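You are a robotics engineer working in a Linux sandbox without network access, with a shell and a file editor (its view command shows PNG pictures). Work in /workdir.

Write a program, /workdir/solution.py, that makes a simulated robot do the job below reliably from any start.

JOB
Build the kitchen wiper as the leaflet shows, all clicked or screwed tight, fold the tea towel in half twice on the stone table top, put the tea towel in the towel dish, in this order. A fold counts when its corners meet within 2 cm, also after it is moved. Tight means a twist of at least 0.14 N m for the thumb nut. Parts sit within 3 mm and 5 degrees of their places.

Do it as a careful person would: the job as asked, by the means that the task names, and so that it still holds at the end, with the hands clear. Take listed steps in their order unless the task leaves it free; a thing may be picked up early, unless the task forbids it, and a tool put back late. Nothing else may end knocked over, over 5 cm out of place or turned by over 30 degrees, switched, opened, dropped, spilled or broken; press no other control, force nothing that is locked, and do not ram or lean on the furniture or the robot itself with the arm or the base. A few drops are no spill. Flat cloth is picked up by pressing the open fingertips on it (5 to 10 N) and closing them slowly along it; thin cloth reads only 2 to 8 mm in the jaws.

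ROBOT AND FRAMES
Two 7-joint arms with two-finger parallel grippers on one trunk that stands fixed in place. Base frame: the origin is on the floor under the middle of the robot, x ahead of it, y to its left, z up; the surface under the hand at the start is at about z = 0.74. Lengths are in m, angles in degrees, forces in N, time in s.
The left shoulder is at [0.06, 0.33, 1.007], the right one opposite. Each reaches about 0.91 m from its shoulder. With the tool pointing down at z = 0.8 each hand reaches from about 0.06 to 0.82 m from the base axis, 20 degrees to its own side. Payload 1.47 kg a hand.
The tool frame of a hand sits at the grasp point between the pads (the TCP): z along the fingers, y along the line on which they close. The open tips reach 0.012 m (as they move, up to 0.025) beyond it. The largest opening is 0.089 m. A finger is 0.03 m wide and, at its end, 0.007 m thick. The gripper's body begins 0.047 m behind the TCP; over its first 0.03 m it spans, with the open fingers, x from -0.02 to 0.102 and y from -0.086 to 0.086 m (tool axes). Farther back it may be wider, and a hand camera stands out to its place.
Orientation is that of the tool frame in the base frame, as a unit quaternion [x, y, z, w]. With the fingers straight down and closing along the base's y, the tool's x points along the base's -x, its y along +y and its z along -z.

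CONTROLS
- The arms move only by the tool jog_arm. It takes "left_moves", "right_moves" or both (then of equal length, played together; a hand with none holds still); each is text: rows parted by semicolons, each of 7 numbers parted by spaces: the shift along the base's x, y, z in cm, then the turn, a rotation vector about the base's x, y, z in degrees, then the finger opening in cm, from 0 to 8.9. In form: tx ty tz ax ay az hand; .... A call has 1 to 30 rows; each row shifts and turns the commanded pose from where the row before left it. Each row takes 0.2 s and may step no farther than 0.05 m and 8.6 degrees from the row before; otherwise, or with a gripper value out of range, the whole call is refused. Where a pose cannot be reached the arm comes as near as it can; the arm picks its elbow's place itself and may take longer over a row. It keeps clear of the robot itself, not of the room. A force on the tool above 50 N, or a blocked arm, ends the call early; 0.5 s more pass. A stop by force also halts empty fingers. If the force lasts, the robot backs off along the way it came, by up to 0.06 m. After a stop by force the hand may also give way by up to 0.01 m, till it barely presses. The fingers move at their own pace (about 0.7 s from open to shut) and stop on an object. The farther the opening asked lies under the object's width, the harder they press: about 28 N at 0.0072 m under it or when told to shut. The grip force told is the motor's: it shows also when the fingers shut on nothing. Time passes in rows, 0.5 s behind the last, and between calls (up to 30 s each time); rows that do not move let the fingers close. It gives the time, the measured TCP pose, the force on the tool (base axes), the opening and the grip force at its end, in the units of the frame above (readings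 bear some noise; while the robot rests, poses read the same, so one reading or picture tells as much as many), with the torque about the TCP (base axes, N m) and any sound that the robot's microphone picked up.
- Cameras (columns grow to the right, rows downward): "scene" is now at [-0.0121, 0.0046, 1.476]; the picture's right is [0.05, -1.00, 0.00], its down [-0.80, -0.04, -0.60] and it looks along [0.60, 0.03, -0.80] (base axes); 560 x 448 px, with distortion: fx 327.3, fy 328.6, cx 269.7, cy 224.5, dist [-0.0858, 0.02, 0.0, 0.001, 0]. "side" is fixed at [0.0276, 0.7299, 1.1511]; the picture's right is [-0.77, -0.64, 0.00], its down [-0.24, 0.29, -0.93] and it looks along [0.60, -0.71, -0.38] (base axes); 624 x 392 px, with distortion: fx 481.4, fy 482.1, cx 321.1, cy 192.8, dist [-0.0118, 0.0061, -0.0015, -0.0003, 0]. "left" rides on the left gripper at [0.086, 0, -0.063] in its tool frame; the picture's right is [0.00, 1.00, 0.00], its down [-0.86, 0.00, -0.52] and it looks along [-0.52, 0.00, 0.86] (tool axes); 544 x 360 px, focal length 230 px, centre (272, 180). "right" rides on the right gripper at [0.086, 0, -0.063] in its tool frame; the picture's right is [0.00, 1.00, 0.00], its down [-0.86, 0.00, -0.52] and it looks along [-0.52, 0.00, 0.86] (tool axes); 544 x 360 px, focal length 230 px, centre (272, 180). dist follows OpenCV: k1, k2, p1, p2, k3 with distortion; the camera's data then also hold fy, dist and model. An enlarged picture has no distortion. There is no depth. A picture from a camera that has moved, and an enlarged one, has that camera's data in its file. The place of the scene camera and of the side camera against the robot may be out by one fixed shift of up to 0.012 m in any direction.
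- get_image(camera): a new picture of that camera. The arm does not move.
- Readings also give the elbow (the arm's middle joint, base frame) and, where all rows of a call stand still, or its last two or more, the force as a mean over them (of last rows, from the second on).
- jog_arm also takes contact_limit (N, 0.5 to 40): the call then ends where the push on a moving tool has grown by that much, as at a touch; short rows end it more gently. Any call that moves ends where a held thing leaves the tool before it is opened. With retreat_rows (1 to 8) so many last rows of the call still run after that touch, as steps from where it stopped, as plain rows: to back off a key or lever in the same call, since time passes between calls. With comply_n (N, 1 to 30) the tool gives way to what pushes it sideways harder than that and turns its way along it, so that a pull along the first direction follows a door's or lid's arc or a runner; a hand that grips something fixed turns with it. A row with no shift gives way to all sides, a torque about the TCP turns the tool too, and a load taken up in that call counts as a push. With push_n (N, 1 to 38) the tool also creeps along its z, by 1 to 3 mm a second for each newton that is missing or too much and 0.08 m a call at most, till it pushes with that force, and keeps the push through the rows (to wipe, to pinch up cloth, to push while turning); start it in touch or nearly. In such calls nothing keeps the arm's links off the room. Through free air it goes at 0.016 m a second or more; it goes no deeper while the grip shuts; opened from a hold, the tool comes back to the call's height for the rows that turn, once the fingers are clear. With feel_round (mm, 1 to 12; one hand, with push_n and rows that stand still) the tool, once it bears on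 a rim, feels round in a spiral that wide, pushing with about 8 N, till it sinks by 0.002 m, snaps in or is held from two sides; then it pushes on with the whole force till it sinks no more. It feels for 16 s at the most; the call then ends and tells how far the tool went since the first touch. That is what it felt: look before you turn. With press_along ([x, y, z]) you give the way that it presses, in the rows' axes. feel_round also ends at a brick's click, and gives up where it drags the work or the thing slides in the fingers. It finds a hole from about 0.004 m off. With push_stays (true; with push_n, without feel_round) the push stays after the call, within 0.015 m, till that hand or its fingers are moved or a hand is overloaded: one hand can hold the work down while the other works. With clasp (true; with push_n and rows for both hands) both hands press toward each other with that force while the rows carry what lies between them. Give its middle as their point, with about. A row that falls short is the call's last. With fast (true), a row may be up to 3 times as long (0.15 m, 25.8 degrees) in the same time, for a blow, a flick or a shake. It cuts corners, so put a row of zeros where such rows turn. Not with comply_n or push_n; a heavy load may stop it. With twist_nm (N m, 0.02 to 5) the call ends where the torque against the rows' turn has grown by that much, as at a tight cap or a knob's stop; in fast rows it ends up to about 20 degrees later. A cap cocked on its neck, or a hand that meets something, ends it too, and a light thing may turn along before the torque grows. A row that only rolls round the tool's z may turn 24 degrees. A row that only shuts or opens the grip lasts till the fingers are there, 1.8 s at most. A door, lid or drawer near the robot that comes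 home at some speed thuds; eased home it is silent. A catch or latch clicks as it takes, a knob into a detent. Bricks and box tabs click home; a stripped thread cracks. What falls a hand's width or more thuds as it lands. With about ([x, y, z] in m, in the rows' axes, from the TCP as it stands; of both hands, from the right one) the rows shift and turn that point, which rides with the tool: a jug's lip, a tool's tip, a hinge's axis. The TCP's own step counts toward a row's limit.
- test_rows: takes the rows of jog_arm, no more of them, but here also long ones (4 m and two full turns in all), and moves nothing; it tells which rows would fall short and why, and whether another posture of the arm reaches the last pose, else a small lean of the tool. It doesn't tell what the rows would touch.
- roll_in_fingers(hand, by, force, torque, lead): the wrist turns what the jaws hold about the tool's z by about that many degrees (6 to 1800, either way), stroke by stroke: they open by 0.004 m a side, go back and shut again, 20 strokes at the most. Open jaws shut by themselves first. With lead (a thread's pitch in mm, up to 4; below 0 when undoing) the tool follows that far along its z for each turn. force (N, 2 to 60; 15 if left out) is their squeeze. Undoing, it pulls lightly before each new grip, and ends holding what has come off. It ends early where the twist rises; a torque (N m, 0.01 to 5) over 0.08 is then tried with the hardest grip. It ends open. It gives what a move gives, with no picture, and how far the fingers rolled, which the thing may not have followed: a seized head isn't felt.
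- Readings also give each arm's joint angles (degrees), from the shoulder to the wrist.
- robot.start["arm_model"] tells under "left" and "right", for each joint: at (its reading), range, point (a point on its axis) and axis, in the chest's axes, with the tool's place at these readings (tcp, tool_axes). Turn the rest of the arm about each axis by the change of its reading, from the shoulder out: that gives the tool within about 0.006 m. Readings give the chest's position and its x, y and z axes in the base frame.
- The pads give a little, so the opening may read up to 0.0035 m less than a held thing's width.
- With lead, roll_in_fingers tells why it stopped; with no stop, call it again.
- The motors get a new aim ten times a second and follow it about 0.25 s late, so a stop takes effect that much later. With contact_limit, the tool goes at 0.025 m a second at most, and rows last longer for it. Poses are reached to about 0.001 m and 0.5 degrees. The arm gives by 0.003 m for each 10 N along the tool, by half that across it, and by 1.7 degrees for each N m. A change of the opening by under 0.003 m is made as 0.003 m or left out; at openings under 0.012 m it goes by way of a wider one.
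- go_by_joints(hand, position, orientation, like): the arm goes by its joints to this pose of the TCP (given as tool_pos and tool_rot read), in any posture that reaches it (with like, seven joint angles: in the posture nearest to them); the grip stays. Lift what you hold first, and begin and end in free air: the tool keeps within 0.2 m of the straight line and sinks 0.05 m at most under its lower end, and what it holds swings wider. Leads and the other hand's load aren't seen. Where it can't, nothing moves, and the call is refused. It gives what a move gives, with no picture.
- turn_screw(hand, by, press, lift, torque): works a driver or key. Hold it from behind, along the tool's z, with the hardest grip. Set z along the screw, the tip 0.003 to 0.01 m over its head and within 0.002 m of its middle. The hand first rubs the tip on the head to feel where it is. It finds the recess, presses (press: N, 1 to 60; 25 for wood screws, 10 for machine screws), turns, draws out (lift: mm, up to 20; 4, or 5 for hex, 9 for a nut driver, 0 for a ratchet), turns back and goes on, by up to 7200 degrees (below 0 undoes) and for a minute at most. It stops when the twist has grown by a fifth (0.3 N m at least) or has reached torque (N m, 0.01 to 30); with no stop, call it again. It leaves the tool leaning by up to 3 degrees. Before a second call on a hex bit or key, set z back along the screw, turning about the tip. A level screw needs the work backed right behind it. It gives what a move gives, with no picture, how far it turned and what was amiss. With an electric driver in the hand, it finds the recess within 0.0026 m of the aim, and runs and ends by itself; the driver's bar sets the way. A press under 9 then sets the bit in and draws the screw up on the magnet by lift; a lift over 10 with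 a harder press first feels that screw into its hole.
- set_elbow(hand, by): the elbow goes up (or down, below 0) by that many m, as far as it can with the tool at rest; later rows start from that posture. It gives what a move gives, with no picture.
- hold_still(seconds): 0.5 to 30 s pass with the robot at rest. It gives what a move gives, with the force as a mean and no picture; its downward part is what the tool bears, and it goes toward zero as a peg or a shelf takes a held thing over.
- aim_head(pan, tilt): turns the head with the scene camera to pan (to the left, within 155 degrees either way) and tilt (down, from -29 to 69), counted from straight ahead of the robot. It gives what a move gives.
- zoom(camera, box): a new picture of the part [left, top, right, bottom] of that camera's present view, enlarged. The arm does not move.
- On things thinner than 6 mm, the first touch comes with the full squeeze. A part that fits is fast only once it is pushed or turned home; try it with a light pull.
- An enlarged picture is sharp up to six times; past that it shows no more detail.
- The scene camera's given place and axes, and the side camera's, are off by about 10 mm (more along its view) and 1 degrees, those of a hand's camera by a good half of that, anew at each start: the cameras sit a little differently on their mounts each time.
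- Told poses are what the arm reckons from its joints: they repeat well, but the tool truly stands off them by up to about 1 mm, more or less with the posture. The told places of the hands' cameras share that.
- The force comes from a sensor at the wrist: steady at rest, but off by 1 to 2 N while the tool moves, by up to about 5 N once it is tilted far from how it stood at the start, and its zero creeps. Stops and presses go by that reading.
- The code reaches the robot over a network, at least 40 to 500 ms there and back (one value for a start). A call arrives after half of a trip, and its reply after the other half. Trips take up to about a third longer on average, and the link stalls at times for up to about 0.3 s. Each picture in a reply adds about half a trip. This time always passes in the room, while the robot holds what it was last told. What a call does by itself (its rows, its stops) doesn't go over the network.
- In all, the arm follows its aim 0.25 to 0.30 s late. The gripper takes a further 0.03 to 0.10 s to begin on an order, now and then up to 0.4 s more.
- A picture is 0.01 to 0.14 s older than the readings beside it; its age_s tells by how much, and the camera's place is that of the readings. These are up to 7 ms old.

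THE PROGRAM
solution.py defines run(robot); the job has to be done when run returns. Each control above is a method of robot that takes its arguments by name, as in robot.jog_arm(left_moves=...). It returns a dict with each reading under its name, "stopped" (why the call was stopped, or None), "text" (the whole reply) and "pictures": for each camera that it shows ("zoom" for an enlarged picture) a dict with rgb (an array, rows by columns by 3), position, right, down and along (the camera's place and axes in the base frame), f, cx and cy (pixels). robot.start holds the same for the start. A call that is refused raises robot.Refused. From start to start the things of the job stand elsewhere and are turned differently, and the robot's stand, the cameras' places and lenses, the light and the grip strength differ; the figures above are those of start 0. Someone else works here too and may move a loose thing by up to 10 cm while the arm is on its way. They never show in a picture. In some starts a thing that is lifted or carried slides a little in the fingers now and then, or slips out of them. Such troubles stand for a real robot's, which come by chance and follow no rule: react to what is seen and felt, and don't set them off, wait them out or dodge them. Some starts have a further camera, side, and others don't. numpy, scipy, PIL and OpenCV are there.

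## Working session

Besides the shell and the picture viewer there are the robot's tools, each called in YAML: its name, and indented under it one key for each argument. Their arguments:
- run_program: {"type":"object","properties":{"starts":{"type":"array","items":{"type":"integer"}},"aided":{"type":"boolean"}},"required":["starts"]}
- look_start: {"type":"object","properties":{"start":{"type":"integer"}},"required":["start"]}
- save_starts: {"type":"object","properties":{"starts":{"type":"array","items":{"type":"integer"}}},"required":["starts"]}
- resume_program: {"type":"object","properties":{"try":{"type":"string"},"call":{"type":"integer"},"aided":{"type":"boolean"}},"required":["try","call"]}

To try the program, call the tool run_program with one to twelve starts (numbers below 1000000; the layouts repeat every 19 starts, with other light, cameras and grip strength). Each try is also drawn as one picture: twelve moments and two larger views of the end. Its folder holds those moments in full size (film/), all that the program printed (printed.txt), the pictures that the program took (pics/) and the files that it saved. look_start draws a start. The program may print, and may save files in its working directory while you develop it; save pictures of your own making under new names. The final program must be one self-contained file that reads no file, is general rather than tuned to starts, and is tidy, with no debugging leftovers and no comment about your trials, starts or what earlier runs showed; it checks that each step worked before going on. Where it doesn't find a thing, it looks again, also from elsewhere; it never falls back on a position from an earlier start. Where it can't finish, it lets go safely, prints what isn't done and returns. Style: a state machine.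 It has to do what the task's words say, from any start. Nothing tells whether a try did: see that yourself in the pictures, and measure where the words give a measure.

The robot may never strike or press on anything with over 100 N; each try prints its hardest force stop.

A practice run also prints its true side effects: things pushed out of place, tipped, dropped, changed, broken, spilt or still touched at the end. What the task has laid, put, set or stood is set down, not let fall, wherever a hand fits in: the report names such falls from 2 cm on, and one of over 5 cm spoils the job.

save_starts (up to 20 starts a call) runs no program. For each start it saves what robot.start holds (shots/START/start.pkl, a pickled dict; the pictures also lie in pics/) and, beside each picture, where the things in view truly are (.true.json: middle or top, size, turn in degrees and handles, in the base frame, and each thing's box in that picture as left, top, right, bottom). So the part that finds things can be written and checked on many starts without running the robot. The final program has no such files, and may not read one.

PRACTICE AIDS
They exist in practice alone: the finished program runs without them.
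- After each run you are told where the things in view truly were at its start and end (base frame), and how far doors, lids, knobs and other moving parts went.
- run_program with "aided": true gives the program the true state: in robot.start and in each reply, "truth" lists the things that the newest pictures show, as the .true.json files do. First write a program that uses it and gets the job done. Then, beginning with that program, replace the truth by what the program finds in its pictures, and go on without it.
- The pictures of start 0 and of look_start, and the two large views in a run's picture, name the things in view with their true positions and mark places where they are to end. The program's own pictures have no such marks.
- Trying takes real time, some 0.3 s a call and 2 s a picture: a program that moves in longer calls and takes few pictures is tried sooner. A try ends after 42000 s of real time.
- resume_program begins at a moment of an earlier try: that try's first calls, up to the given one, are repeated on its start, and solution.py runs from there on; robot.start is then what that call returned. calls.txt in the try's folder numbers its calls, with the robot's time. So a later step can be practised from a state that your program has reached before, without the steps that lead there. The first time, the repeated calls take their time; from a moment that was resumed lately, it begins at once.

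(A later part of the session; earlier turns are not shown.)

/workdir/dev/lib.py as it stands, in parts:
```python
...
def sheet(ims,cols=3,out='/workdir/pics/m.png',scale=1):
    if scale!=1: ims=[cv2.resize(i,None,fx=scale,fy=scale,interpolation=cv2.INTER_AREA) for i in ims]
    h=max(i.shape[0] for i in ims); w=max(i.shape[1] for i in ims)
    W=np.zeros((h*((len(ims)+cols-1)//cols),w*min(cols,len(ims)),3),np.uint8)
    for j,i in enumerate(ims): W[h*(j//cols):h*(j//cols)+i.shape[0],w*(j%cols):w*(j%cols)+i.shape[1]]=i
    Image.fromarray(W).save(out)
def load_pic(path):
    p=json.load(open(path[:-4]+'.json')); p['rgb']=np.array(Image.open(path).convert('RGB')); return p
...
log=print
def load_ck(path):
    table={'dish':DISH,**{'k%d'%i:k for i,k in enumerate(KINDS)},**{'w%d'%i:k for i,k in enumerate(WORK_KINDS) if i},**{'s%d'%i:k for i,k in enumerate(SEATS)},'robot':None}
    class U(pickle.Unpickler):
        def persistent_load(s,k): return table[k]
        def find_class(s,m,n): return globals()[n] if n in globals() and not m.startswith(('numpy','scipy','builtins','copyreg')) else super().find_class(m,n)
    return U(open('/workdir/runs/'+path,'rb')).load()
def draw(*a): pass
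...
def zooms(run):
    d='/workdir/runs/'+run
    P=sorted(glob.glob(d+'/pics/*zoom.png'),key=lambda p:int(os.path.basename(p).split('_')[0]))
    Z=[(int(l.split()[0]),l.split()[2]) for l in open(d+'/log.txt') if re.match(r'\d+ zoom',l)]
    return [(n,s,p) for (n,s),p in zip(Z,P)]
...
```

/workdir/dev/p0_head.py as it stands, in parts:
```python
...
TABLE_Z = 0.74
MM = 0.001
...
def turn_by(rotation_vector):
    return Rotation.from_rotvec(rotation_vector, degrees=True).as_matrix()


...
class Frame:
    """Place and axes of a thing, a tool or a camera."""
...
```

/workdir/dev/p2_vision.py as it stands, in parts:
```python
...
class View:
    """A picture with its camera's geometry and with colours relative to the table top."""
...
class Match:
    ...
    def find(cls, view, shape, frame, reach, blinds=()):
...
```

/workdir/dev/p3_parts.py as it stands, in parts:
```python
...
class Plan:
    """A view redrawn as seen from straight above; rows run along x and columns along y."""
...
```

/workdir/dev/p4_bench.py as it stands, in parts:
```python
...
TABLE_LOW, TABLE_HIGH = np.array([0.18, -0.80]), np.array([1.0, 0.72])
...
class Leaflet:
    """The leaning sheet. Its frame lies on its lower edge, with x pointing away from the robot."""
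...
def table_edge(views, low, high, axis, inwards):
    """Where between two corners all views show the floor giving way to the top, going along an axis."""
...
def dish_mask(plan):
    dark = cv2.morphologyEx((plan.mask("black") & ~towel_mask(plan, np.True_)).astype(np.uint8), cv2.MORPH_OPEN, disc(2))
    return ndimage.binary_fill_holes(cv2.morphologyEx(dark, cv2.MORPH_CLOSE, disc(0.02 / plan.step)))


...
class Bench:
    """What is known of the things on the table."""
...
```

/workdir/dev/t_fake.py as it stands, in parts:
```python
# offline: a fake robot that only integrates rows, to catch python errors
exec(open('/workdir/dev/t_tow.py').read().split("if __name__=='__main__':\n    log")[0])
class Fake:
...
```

View /workdir/pics/m.png

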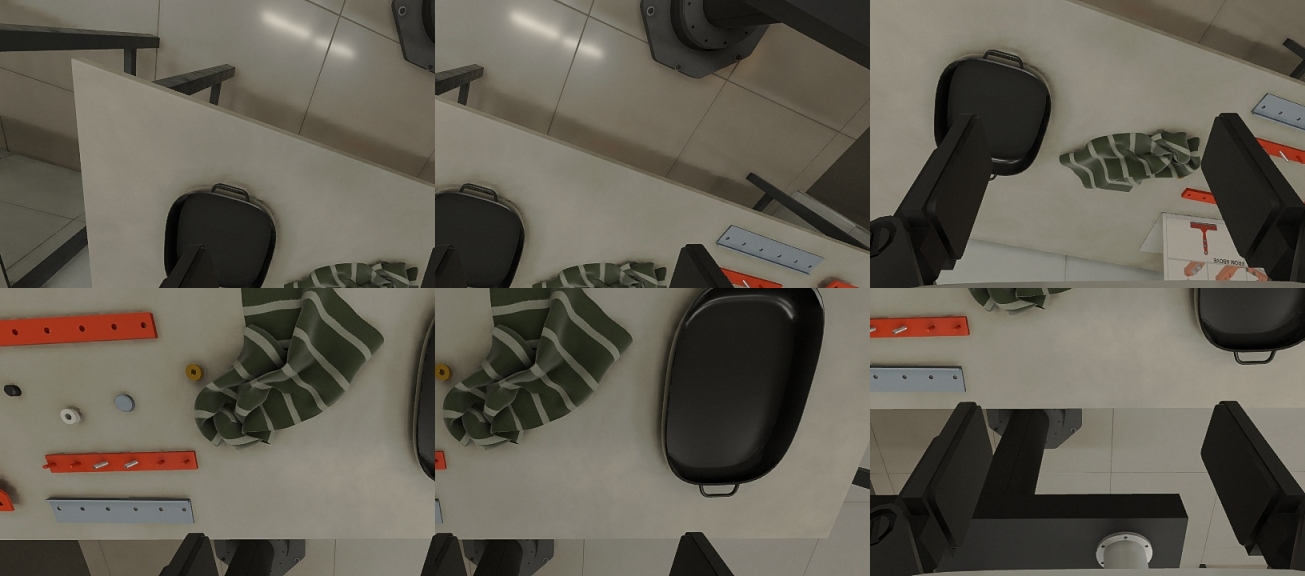

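```bash
cd /workdir/dev; grep -E "^(dish|survey|close|right)" ../runs/071_start96/log.txt | head -5; grep -h "^dish" ../runs/071_*/log.txt ../runs/070_*/log.txt | grep -o ", 0\.[0-9]*)\]" | tr -d ', )]' | sort -n | tr '\n' ' '; cat > t_d96.py <<'EOF'
from lib import *
def first_views(r):
    L=open('/workdir/runs/'+r+'/log.txt').read().split('\n')
    def err(tag):
        v=[float(x) for x in re.findall(r'-?\d+\.\d*',next(l for l in L if l.startswith(tag)))]; return Frame(np.array(v[:3])*MM,turn_by(v[3:]))
    Z=zooms(r); E={'left':err('close'),'right':err('right')}
    return [View(load_pic(p),E[s],0.0888) for c,s,p in Z[:25]]
if __name__=='__main__':
    V=first_views('071_start96'); b=Bench(); b.leaflet=Leaflet.find(V[:12]); b.front=table_edge(V[:12],(TABLE_LOW[0],-0.6),(0.56,0.5),0,1)+0.01
    print(b.front,b.leaflet.foot.pos); R=V[16:]
    ims=[]
    for v in R:
        p=Plan(v,(b.front-0.01,TABLE_LOW[1]),TABLE_HIGH,TABLE_Z+.02,4*MM,b.blinds); im=np.clip(p.raw*150,0,255).astype(np.uint8); im[~p.seen]=(0,0,80); im[dish_mask(p)&p.seen,0]=255; ims.append(im)
    sheet(ims,3)
EOF
python3 t_d96.py
```

```text
survey [ 7.1981 -0.4066 -7.2295] [-0.9433 -0.2502  0.2697]
close [ 5.7368  0.7219 -5.5335] [-0.8355 -0.0938  0.3247]
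right [-2.9952 11.1802 -1.3111] [-0.4932  0.1977 -0.0389]
dish [(array([ 0.6711, -0.4805,  0.74  ]), 28, 0.37)]
survey [ 6.8292 -0.0334 -6.6308] [-0.9014 -0.2051  0.2689]
0.05 0.11 0.36 0.36 0.36 0.37 0.37 0.37 0.37 0.37 0.38 0.62 0.68 0.71 0.71 0.71 0.72 0.72 0.72 0.72 0.72 0.73 0.73 0.73 0.74 0.74 0.75 0.75 0.75 0.76 0.78 0.78 0.78 0.78 0.79 0.79 0.79 0.79 0.8 0.8 0.81 0.81 0.81 0.81 0.82 0.82 0.82 0.82 0.82 0.83 0.84 0.85 0.85 0.86 0.86 0.86 0.86 0.86 0.87 0.87 0.87 0.87 0.87 0.87 0.88 0.88 0.88 0.88 0.88 0.89 0.89 0.89 0.89 0.9 0.9 0.9 0.9 0.9 0.9 0.9 0.91 0.91 0.44 [0.8261 0.1628 0.74  ]
```

View /workdir/pics/m.png

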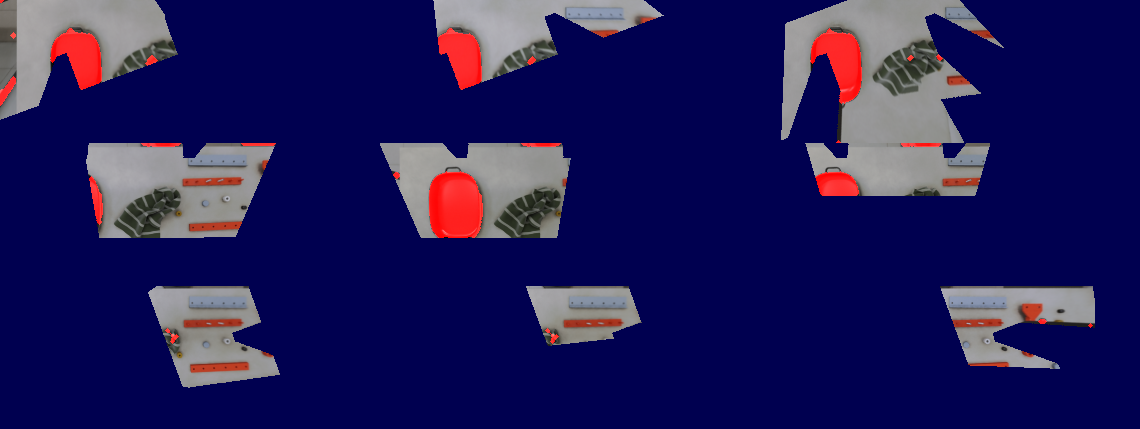

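```bash
cd /workdir/dev; grep -E "^(STATE|SETBACK|site|INJECT|  INSP|  refit|   clamp|survey|close)" ../runs/071_start104/log.txt | cut -c1-170 | head -32; grep -n "SETBACK the clamp bar slipped" ../runs/071_start104/log.txt; awk '/SETBACK the clamp bar slipped/{exit} {a[NR]=$0; n=NR} END{for(i=n-16;i<=n;i++)print substr(a[i],1,190)}' ../runs/071_start104/log.txt
```

```text
INJECT PLAN {1: 'offset', 2: np.str_('offset'), 7: np.str_('topple'), 8: 'screw', 9: 'offset'}
STATE survey 0 
survey [-1.0086 -1.5416  0.3759] [ 0.6174 -0.0295  0.2884]
close [-2.0453 -2.2055  2.2728] [0.5137 0.0748 0.2431]
STATE plan 0 
site 1.41 [0.435 0.34  0.74 ] -90 from [ 0.5255 -0.0505  0.74  ] 87
STATE move_work 0 
STATE plan 0 
STATE take_part 0 rubber strip
STATE fit_part 0 
STATE check_part 0 
STATE next_step 0 
STATE plan 1 
SETBACK a clamp bar is missing
STATE recover 1 
   clamp bar [ 0.7626 -0.1155  0.74  ] 21.7 0.92 [([0.763, -0.115, 0.744], 22.0, 0)]
STATE inspect 1 
  refit clamp bar 0.63 0.62 [ 0.7632 -0.1155  0.7436] [ 0.0125 -0.0236  0.9996]
  INSPECTED clamp bar True [ 762.4 -115.7  744. ] tilt 0 true [([763.0, -115.0, 744.0], 0)]
STATE plan 1 
site 1.01 [0.435 0.34  0.74 ] -90 from [0.4346 0.3401 0.74  ] -87
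STATE move_work 1 
STATE plan 1 
STATE take_part 1 clamp bar
STATE lay_part_down 1 
STATE plan 1 
STATE take_part 1 clamp bar
STATE fit_part 1 
INJECT offset clamp bar [-0.0014  0.0016  0.    ] -14.056956490588044
SETBACK the clamp bar slipped out of the fingers
STATE recover 1 
  refit clamp bar 0.27 0.16 [0.5149 0.301  0.7581] [-0.0218  0.0217  0.9995]
228:SETBACK the clamp bar slipped out of the fingers
138 t302.4 jog_ l 1  [ 0.5858 -0.006   0.7656] y-143.0 l0.2 F [-0.1  0.2  1.2] Tz 0.01 g 0.0287 27.5 J32/1 
139 t303.7 jog_ l 2  [ 0.5847 -0.0055  0.773 ] y-143.0 l0.2 F [ 0.2  0.4 -1.3] Tz -0.02 g 0.0287 28.0 J32/1 
140 zoom left [0, 0, 544, 360]
  follow 1.0 1 1.0 [1.2249 0.937  1.0328] [-0.  0.  0.]
STATE fit_part 1 
141 t310.5 jog_ l 27  [0.3872 0.3382 0.8109] y-90.4 l0.3 F [ 0.3  0.1 -0.8] Tz -0.02 g 0.0287 27.5 J15/-17 
142 zoom left [54, 0, 544, 324]
  follow 1.0 1 1.0 [ 0.1114 -0.0927  0.    ] [ 0.   0.  -0.2]
143 t313.7 jog_ l 9  [0.4349 0.3388 0.8103] y-90.3 l0.1 F [ 0.5  0.2 -1.1] Tz -0.02 g 0.0287 27.3 J16/-17 
144 zoom left [0, 0, 544, 360]
  follow 1.0 1 1.0 [ 0.3688 -0.7308 -0.5312] [ 0.1  0.  -0.1]
INJECT offset clamp bar [-0.0014  0.0016  0.    ] -14.056956490588044
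145 t315.4 jog_ l 2  [0.4338 0.3402 0.8077] y-104.1 l0.2 F [-0.1  0.6 -1.2] Tz -0.01 g 0.0287 27.4 J16/-17 
146 t316.7 jog_ l 1  [0.434  0.3402 0.8079] y-104.1 l0.2 F [ 0.   0.5 -0.6] Tz -0.01 g 0.042 0.1 J16/-17 
147 t318.0 jog_ l 2  [0.4333 0.3401 0.8573] y-104.1 l0.2 F [ 0.1  0.4 -0.6] Tz -0.02 g 0.042 0.2 J15/-16 heard: thud
148 t319.3 jog_ l 1  [0.4336 0.3402 0.8572] y-104.1 l0.2 F [ 0.1  0.4 -0.8] Tz -0.02 g 0.0213 0.0 J15/-16 
149 t320.4 jog_ l 1  [0.4336 0.3402 0.8572] y-104.1 l0.2 F [ 0.1  0.6 -0.5] Tz -0.02 g 0.0213 0.1 J15/-16 
```

```bash
cd /workdir/dev; for s in 95 97 99 100 101 102 103 105 106; do echo "== $s"; grep -E "^(INJECT [ots]|  INSP|SETBACK)" -B1 ../runs/071_start$s/log.txt | grep -E "^(INJECT|  INSP|SETBACK|  refit)" | awk '/refit/{for(i=1;i<=NF;i++) if($i~/^0\./){m=$i"/"$(i+1);break}; next} /INSP/{sub(/INSPECTED/,m)} /slipped|injected/{next} {gsub(/\.0,/,",");gsub(/\.0\]/,"]");gsub(/  +/," "); print substr($0,1,130)}' | awk '{k=substr($0,11,22); c[k]++; if(c[k]<=3 || /INJECT/)print}'; done
```

```text
== 95
INJECT offset clamp bar [-0.001 -0.0009 0. ] 3.1514023438815215
 0.67/0.1 clamp bar False [446.3 460.5 755.6] tilt 2 true [([447, 460, 755], 0)]
INJECT offset black button [ 0.0008 -0.0102 0. ] 0
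 0.91/0.13 black button False [447.5 517.3 764.8] tilt 1 true [([448, 517, 764], 0)]
 0.5193/0.7455] black button True [520.7 519.3 745.4] tilt 0 true [([521, 519, 745], 0)]
INJECT offset wiper handle [-0.0041 -0.0008 0. ] -3.718712473577373
 0.92/0.91 wiper handle True [639.6 467.8 750. ] tilt 0 true [([614, 472, 754], 0)]
INJECT topple thumb nut
 0.89/0.33 thumb nut False [639.1 355.4 749.9] tilt 89 true [([639, 355, 750], 90)]
 0.95/0.9 thumb nut True [640.8 298. 746. ] tilt 0 true [([641, 298, 746], 0)]
INJECT offset grip pad [ 0.0003 -0.0054 0. ] 0
 0.17/[0.5514 grip pad False [551.4 475.1 772.2] tilt 19 true [([552, 475, 772], 18)]
SETBACK a grip pad is missing
 0.18/[0.5515 grip pad False [551.5 475.3 772.3] tilt 19 true [([552, 475, 772], 18)]
SETBACK a grip pad is missing
 0.18/[0.5515 grip pad False [551.5 474.8 772.5] tilt 19 true [([552, 475, 772], 18)]
 0.97/0.71 grip pad False [611.3 415.8 746.1] tilt 1 true [([611, 415, 745], 0)]
 0.414/0.7449] grip pad True [609.6 414. 744.9] tilt 0 true [([610, 414, 745], 0)]
== 97
INJECT offset clamp bar [-0.0021 -0.0113 0. ] 4.710285572284679
 0.76/0.73 clamp bar True [445.9 46.1 744. ] tilt 0 true [([446, 47, 744], 0)]
INJECT topple black button
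 0.98/0.46 black button False [417.7 428.4 747.7] tilt 90 true [([417, 429, 748], 90)]
 0.4308/0.7451] black button True [418. 430.8 745.4] tilt 0 true [([417, 431, 745], 0)]
INJECT topple thumb nut
 0.94/0.32 thumb nut False [396.7 202.2 749.9] tilt 90 true [([396, 203, 750], 90)]
 0.97/0.91 thumb nut False [403.7 203.5 745.6] tilt 1 true [([403, 204, 746], 0)]
SETBACK the fingers missed the thumb nut
SETBACK the fingers missed the thumb nut
 0.95/0.91 thumb nut True [372.4 297.2 746. ] tilt 0 true [([372, 298, 746], 0)]
INJECT offset grip pad [-0.0017 -0.0011 0. ] 0
 0.12/[0.5305 grip pad False [530.5 43.4 772.3] tilt 13 true [([530, 44, 772], 12)]
SETBACK a grip pad is missing
 0.11/[0.5306 grip pad False [530.6 43.7 772.1] tilt 13 true [([530, 44, 772], 12)]
SETBACK a grip pad is missing
 0.1/[0.5306 grip pad False [530.6 43.5 772.4] tilt 12 true [([530, 44, 772], 12)]
SETBACK a grip pad is missing
 0.16/[0.5306 grip pad False [530.6 43.7 772.2] tilt 11 true [([530, 44, 772], 12)]
 0.08/[0.5305 grip pad False [530.5 43.5 772.3] tilt 12 true [([530, 44, 772], 12)]
 0.09/[0.5306 grip pad False [530.6 43.4 772.2] tilt 13 true [([530, 44, 772], 12)]
 0.1/[0.5306 grip pad False [530.6 43.4 772.3] tilt 13 true [([530, 44, 772], 12)]
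== 99
INJECT offset rubber strip [-0.0031 -0.0058 0. ] -5.116576529838333
 0.85/0.39 rubber strip False [565.9 287.3 775.4] tilt 48 true [([575, 272, 761], 47)]
 0.37/0.37 wiper head True [570.4 280.1 743.5] tilt 0 true [([571, 296, 757], 0)]
 0.98/0.97 rubber strip True [545.5 205.7 742. ] tilt 0 true [([557, 186, 746], 0)]
 0.77/0.72 wiper head True [570.8 295.7 743.5] tilt 0 true [([571, 296, 757], 0)]
INJECT topple black button
 0.96/0.39 black button False [675.8 220.1 748.1] tilt 85 true [([676, 220, 748], 85)]
 0.95/[0.5842 black button True [584.2 158.1 745.4] tilt 0 true [([584, 158, 745], 0)]
INJECT topple thumb nut
 0.96/0.39 thumb nut False [644.7 160.5 750.4] tilt 91 true [([645, 160, 750], 90)]
 0.97/0.96 thumb nut True [645.1 160. 746. ] tilt 0 true []
INJECT offset hanging eyelet [-0.0003 0.0051 0. ] 0
 0.61/0.3 hanging eyelet False [471.4 445.8 772.6] tilt 157 true [([471, 450, 764], 30)]
SETBACK there is no free spot for the wiper
 0.85/0.29 hanging eyelet False [472. 450.4 757.4] tilt 1 true [([472, 450, 757], 0)]
 0.97/0.96 wiper True [507.8 395.7 750. ] tilt 0 true [([574, 296, 757], 0)]
== 100
INJECT offset rubber strip [ 0.0058 -0.0023 0. ] 10.065917169822374
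 0.72/0.15 rubber strip False [447.6 121.2 745.3] tilt 38 true [([434, 122, 761], 48)]
 0.0/0.0 wiper head True [597.3 35.6 743.5] tilt 0 true []
SETBACK the fingers missed the rubber strip
SETBACK the fingers missed the rubber strip
 0.77/0.15 rubber strip False [446.7 121.4 745.7] tilt 40 true [([433, 122, 761], 48)]
SETBACK the fingers missed the rubber strip
 0.72/0.14 rubber strip False [446.5 121.4 745.1] tilt 39 true [([433, 122, 761], 48)]
== 101
INJECT offset rubber strip [0.0025 0.0043 0. ] 10.512144709351244
 0.0/0.0 wiper head True [536.5 49. 743.5] tilt 0 true []
SETBACK the clamp bar touches the work too early
 0.97/0.96 clamp bar True [536.6 48.9 744. ] tilt 0 true [([537, 49, 744], 0)]
 0.74/0.14 wiper False [400.7 113.5 759.3] tilt 26 true [([376, 98, 757], 0)]
SETBACK the fingers missed the wiper
SETBACK the fingers missed the wiper
 0.75/0.19 wiper False [400.3 114. 759.2] tilt 26 true [([376, 98, 757], 0)]
SETBACK the fingers missed the wiper
 0.76/0.18 wiper False [400.4 113.6 759.4] tilt 26 true [([376, 98, 757], 0)]
 0.71/0.17 wiper False [397.6 109.8 766.3] tilt 22 true [([376, 98, 757], 0)]
 0.74/0.17 wiper False [400.3 113.7 759.3] tilt 26 true [([376, 98, 757], 0)]
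 0.72/0.14 wiper False [400.4 113.5 759.3] tilt 26 true [([376, 98, 757], 0)]
 0.75/0.18 wiper False [400.2 113.6 759.6] tilt 27 true [([376, 98, 757], 0)]
 0.74/0.16 wiper False [400.5 113.4 759.1] tilt 26 true [([376, 98, 757], 0)]
== 102
INJECT offset rubber strip [-0.0015 -0.0005 0. ] -8.64440077074432
 0.0/0.0 wiper head True [647.2 -11.7 743.5] tilt 0 true []
SETBACK the wiper is no longer where it was
SETBACK the wiper is no longer where it was
SETBACK the wiper is no longer where it was
== 103
INJECT offset clamp bar [ 0.0059 -0.0063 0. ] -10.823303577400411
 0.92/0.9 clamp bar True [521.3 133.9 744. ] tilt 0 true [([522, 134, 744], 0)]
INJECT offset black button [-0.0036 0.0024 0. ] 0
SETBACK a black button is missing
SETBACK a black button is missing
 0.2/0.12 black button True [ 582.1 -138.6 745.4] tilt 0 true []
SETBACK the black button is no longer where it was
 0.19/0.09 black button True [ 582.7 -138.5 745.4] tilt 0 true []
SETBACK the black button is no longer where it was
 0.29/0.05 black button True [ 659.4 -170.5 745.4] tilt 0 true []
SETBACK the black button is no longer where it was
SETBACK a black button is missing
== 105
INJECT offset rubber strip [0.0011 0.0039 0. ] 13.322644092909563
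 0.78/0.14 rubber strip False [493.9 100.2 776.7] tilt 1 true [([515, 107, 780], 0)]
 0.0/0.0 wiper head True [668.1 27.9 743.5] tilt 0 true []
 0.72/0.19 rubber strip False [477. 95.3 744.7] tilt 28 true [([493, 100, 758], 36)]
 0.73/0.74 wiper head True [528.8 99.9 743.5] tilt 0 true [([529, 100, 757], 0)]
 0.87/0.41 rubber strip False [442.4 -90.2 739.9] tilt 0 true [([465, -96, 746], 0)]
 0.81/0.82 rubber strip True [443.9 -90.8 742. ] tilt 0 true [([465, -97, 746], 0)]
INJECT topple black button
 0.87/0.5 black button False [496.1 394.8 747.1] tilt 4 true [([496, 395, 745], 180)]
 0.96/0.55 black button False [490. 400.2 746.9] tilt 2 true [([490, 400, 745], 180)]
 0.97/0.67 black button False [490.1 400.1 746.8] tilt 1 true [([491, 400, 745], 180)]
 0.89/0.56 black button False [490.7 400.2 746.7] tilt 2 true [([491, 401, 745], 180)]
 0.99/0.5 black button False [490.1 400. 747. ] tilt 0 true [([491, 400, 745], 180)]
SETBACK the fingers missed the black button
SETBACK the fingers missed the black button
 0.75/0.46 black button False [572.4 428.7 747. ] tilt 2 true [([573, 429, 745], 180)]
 0.63/[0.5647 black button False [564.7 416.5 746.7] tilt 1 true [([565, 416, 745], 180)]
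 0.88/0.52 black button False [564.7 400.7 746.8] tilt 2 true [([565, 401, 745], 180)]
 0.91/0.91 black button True [563.9 400. 745.4] tilt 0 true [([565, 400, 745], 180)]
SETBACK the black button does not go on
 0.94/0.57 black button False [565.2 400.8 747.2] tilt 1 true [([565, 401, 745], 180)]
 0.97/[0.5652 black button True [565.2 399.2 745.4] tilt 0 true [([566, 400, 745], 180)]
SETBACK the black button does not go on
 0.94/0.96 black button True [564.6 400.1 745.4] tilt 0 true [([566, 401, 745], 180)]
SETBACK the black button does not go on
 0.94/0.96 black button True [563.5 400.4 745.4] tilt 0 true [([565, 401, 745], 180)]
 0.3991/0.7456] black button True [564.4 399.1 745.4] tilt 0 true [([565, 400, 745], 180)]
== 106
INJECT offset rubber strip [0.0019 0.0034 0. ] 12.199526957330843
 0.38/0.38 wiper head True [364.3 10.3 743.5] tilt 0 true [([376, 17, 757], 0)]
SETBACK the wiper is no longer where it was
 0.58/0.52 wiper head False [622.7 126.4 743.8] tilt 4 true []
SETBACK the fingers missed the wiper head
SETBACK the fingers missed the wiper head
 0.5/0.06 rubber strip False [357.7 17.8 747.1] tilt 16 true [([383, 17, 776], 51)]
 0.72/0.67 wiper head True [598.5 178.5 743.5] tilt 0 true []
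SETBACK the fingers met something on their way to the rubber strip
SETBACK the fingers met something on their way to the rubber strip
 0.69/0.13 rubber strip False [402.7 24.2 763.9] tilt 26 true [([386, 17, 776], 32)]
 0.1/0.09 wiper head True [367.4 29.6 743.5] tilt 0 true [([378, 16, 757], 0)]
 0.96/0.96 rubber strip True [589.3 74.6 742. ] tilt 0 true [([568, 68, 746], 0)]
 0.87/0.86 wiper head True [377.4 15.8 743.5] tilt 0 true [([377, 16, 757], 0)]
INJECT topple black button
 0.96/0.39 black button False [528.9 160. 747.7] tilt 86 true [([529, 160, 748], 85)]
SETBACK the fingers missed the black button
SETBACK the fingers missed the black button
 0.98/0.99 black button True [612.5 182.5 745.4] tilt 0 true [([613, 182, 745], 0)]
INJECT offset wiper handle [-0.0072 0.0086 0. ] 8.374470893686137
 0.91/0.28 wiper handle False [456.4 65. 756.4] tilt 5 true [([431, 60, 763], 5)]
 0.84/0.84 wiper handle True [549.9 122.4 750. ] tilt 0 true [([535, 101, 754], 0)]
INJECT topple thumb nut
 0.96/0.33 thumb nut False [616.6 323.8 749.9] tilt 89 true [([617, 323, 750], 90)]
 0.95/0.94 thumb nut True [616.6 323.6 746. ] tilt 0 true [([617, 323, 746], 0)]
INJECT screw
 0.88/0.16 thumb nut False [343.7 29.1 775.3] tilt 1 true [([344, 29, 775], 0)]
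INJECT offset grip pad [-0.0095 -0.0036 0. ] 0
 0.91/0.09 grip pad False [434.9 52. 771.8] tilt 18 true [([435, 52, 772], 15)]
 0.1454/0.7448] grip pad True [437.1 145.4 744.9] tilt 0 true [([437, 145, 745], 0)]
SETBACK the grip pad is no longer where it was
 0.8/0.78 grip pad True [460.1 -9.8 744.9] tilt 0 true [([460, -10, 745], 0)]
SETBACK the grip pad is no longer where it was
 0.9/0.9 grip pad True [460.4 -9.6 744.9] tilt 0 true [([460, -10, 745], 0)]
SETBACK the grip pad is no longer where it was
 0.9/0.9 grip pad True [460.5 -9.6 744.9] tilt 0 true [([460, -10, 745], 0)]
 0.77/0.74 grip pad True [460.3 -9.5 744.9] tilt 0 true [([460, -10, 745], 0)]
 0.9/0.89 grip pad True [460.5 -9.3 744.9] tilt 0 true [([460, -10, 745], 0)]
 0.91/0.9 grip pad True [460.6 -9.7 744.9] tilt 0 true [([460, -10, 745], 0)]
 0.88/0.87 grip pad True [460.4 -9.6 744.9] tilt 0 true [([460, -10, 745], 0)]
```

```bash
cd /workdir/dev; grep -m1 -B5 "SETBACK the fingers missed the rubber" ../runs/071_start100/log.txt | cut -c1-170;  grep -m2 -B7 "SETBACK the grip pad is no longer" ../runs/071_start106/log.txt | grep -E "follow|jog" | cut -c1-170; python3 - <<'EOF'
from lib import *
ims=[]
for r,pat,k in (('071_start100','INSPECTED rubber',3),('071_start106','SETBACK the grip pad is no longer',4),('071_start105','INSPECTED black',2)):
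    L=open('/workdir/runs/'+r+'/log.txt').read().split('\n'); i=next(i for i,l in enumerate(L) if pat in l)
    n=max(int(l.split()[0]) for l in L[:i] if re.match(r'\d+ zoom',l)); Z=[p for c,s,p in zooms(r) if c<=n][-k:]
    ims+=[load_pic(p)['rgb'] for p in (Z[:1] if k==4 else Z)]
sheet(ims,3,scale=0.8)
EOF
```

```text
STATE shift_part 0 rubber strip
118 t265.4 jog_ l 11  [0.4657 0.1211 0.8135] y89.7 l38.3 F [ 0.3  1.  -0.3] Tz 0.07 g 0.0167 0.0 J-0/27 
119 t266.4 jog_ l 1  [0.4652 0.1212 0.8053] y89.7 l38.4 F [0.3 0.8 0.2] Tz 0.07 g 0.0167 0.0 J0/26 
120 t268.8 jog_ l 8 {'contact_limit': 5} [0.4648 0.1214 0.7687] y89.7 l38.5 F [0.5 1.1 0.2] Tz 0.11 g 0.0167 0.0 J1/26 
121 t270.1 jog_ l 1  [0.4649 0.1214 0.769 ] y89.7 l38.3 F [0.6 1.2 0.3] Tz 0.1 g 0.0 22.6 J1/26 
SETBACK the fingers missed the rubber strip
978 t1914.2 jog_ l 10  [ 0.4598 -0.0093  0.8111] y89.8 l0.3 F [-0.2  0.  -0.8] Tz -0.03 g 0.0376 0.1 J9/34 
  follow 0.75 6 0.0 [-5.3431 10.9136  0.    ] [  0.    0.  -43.4]
1008 t1960.1 jog_ l 11  [ 0.4605 -0.0104  0.8095] y90.0 l0.1 F [ 0.1 -0.1 -0.7] Tz -0.03 g 0.038 0.1 J-92/127 
  follow 0.75 6 0.08 [-3.9483  7.3821  0.    ] [  0.    0.  175.3]
```

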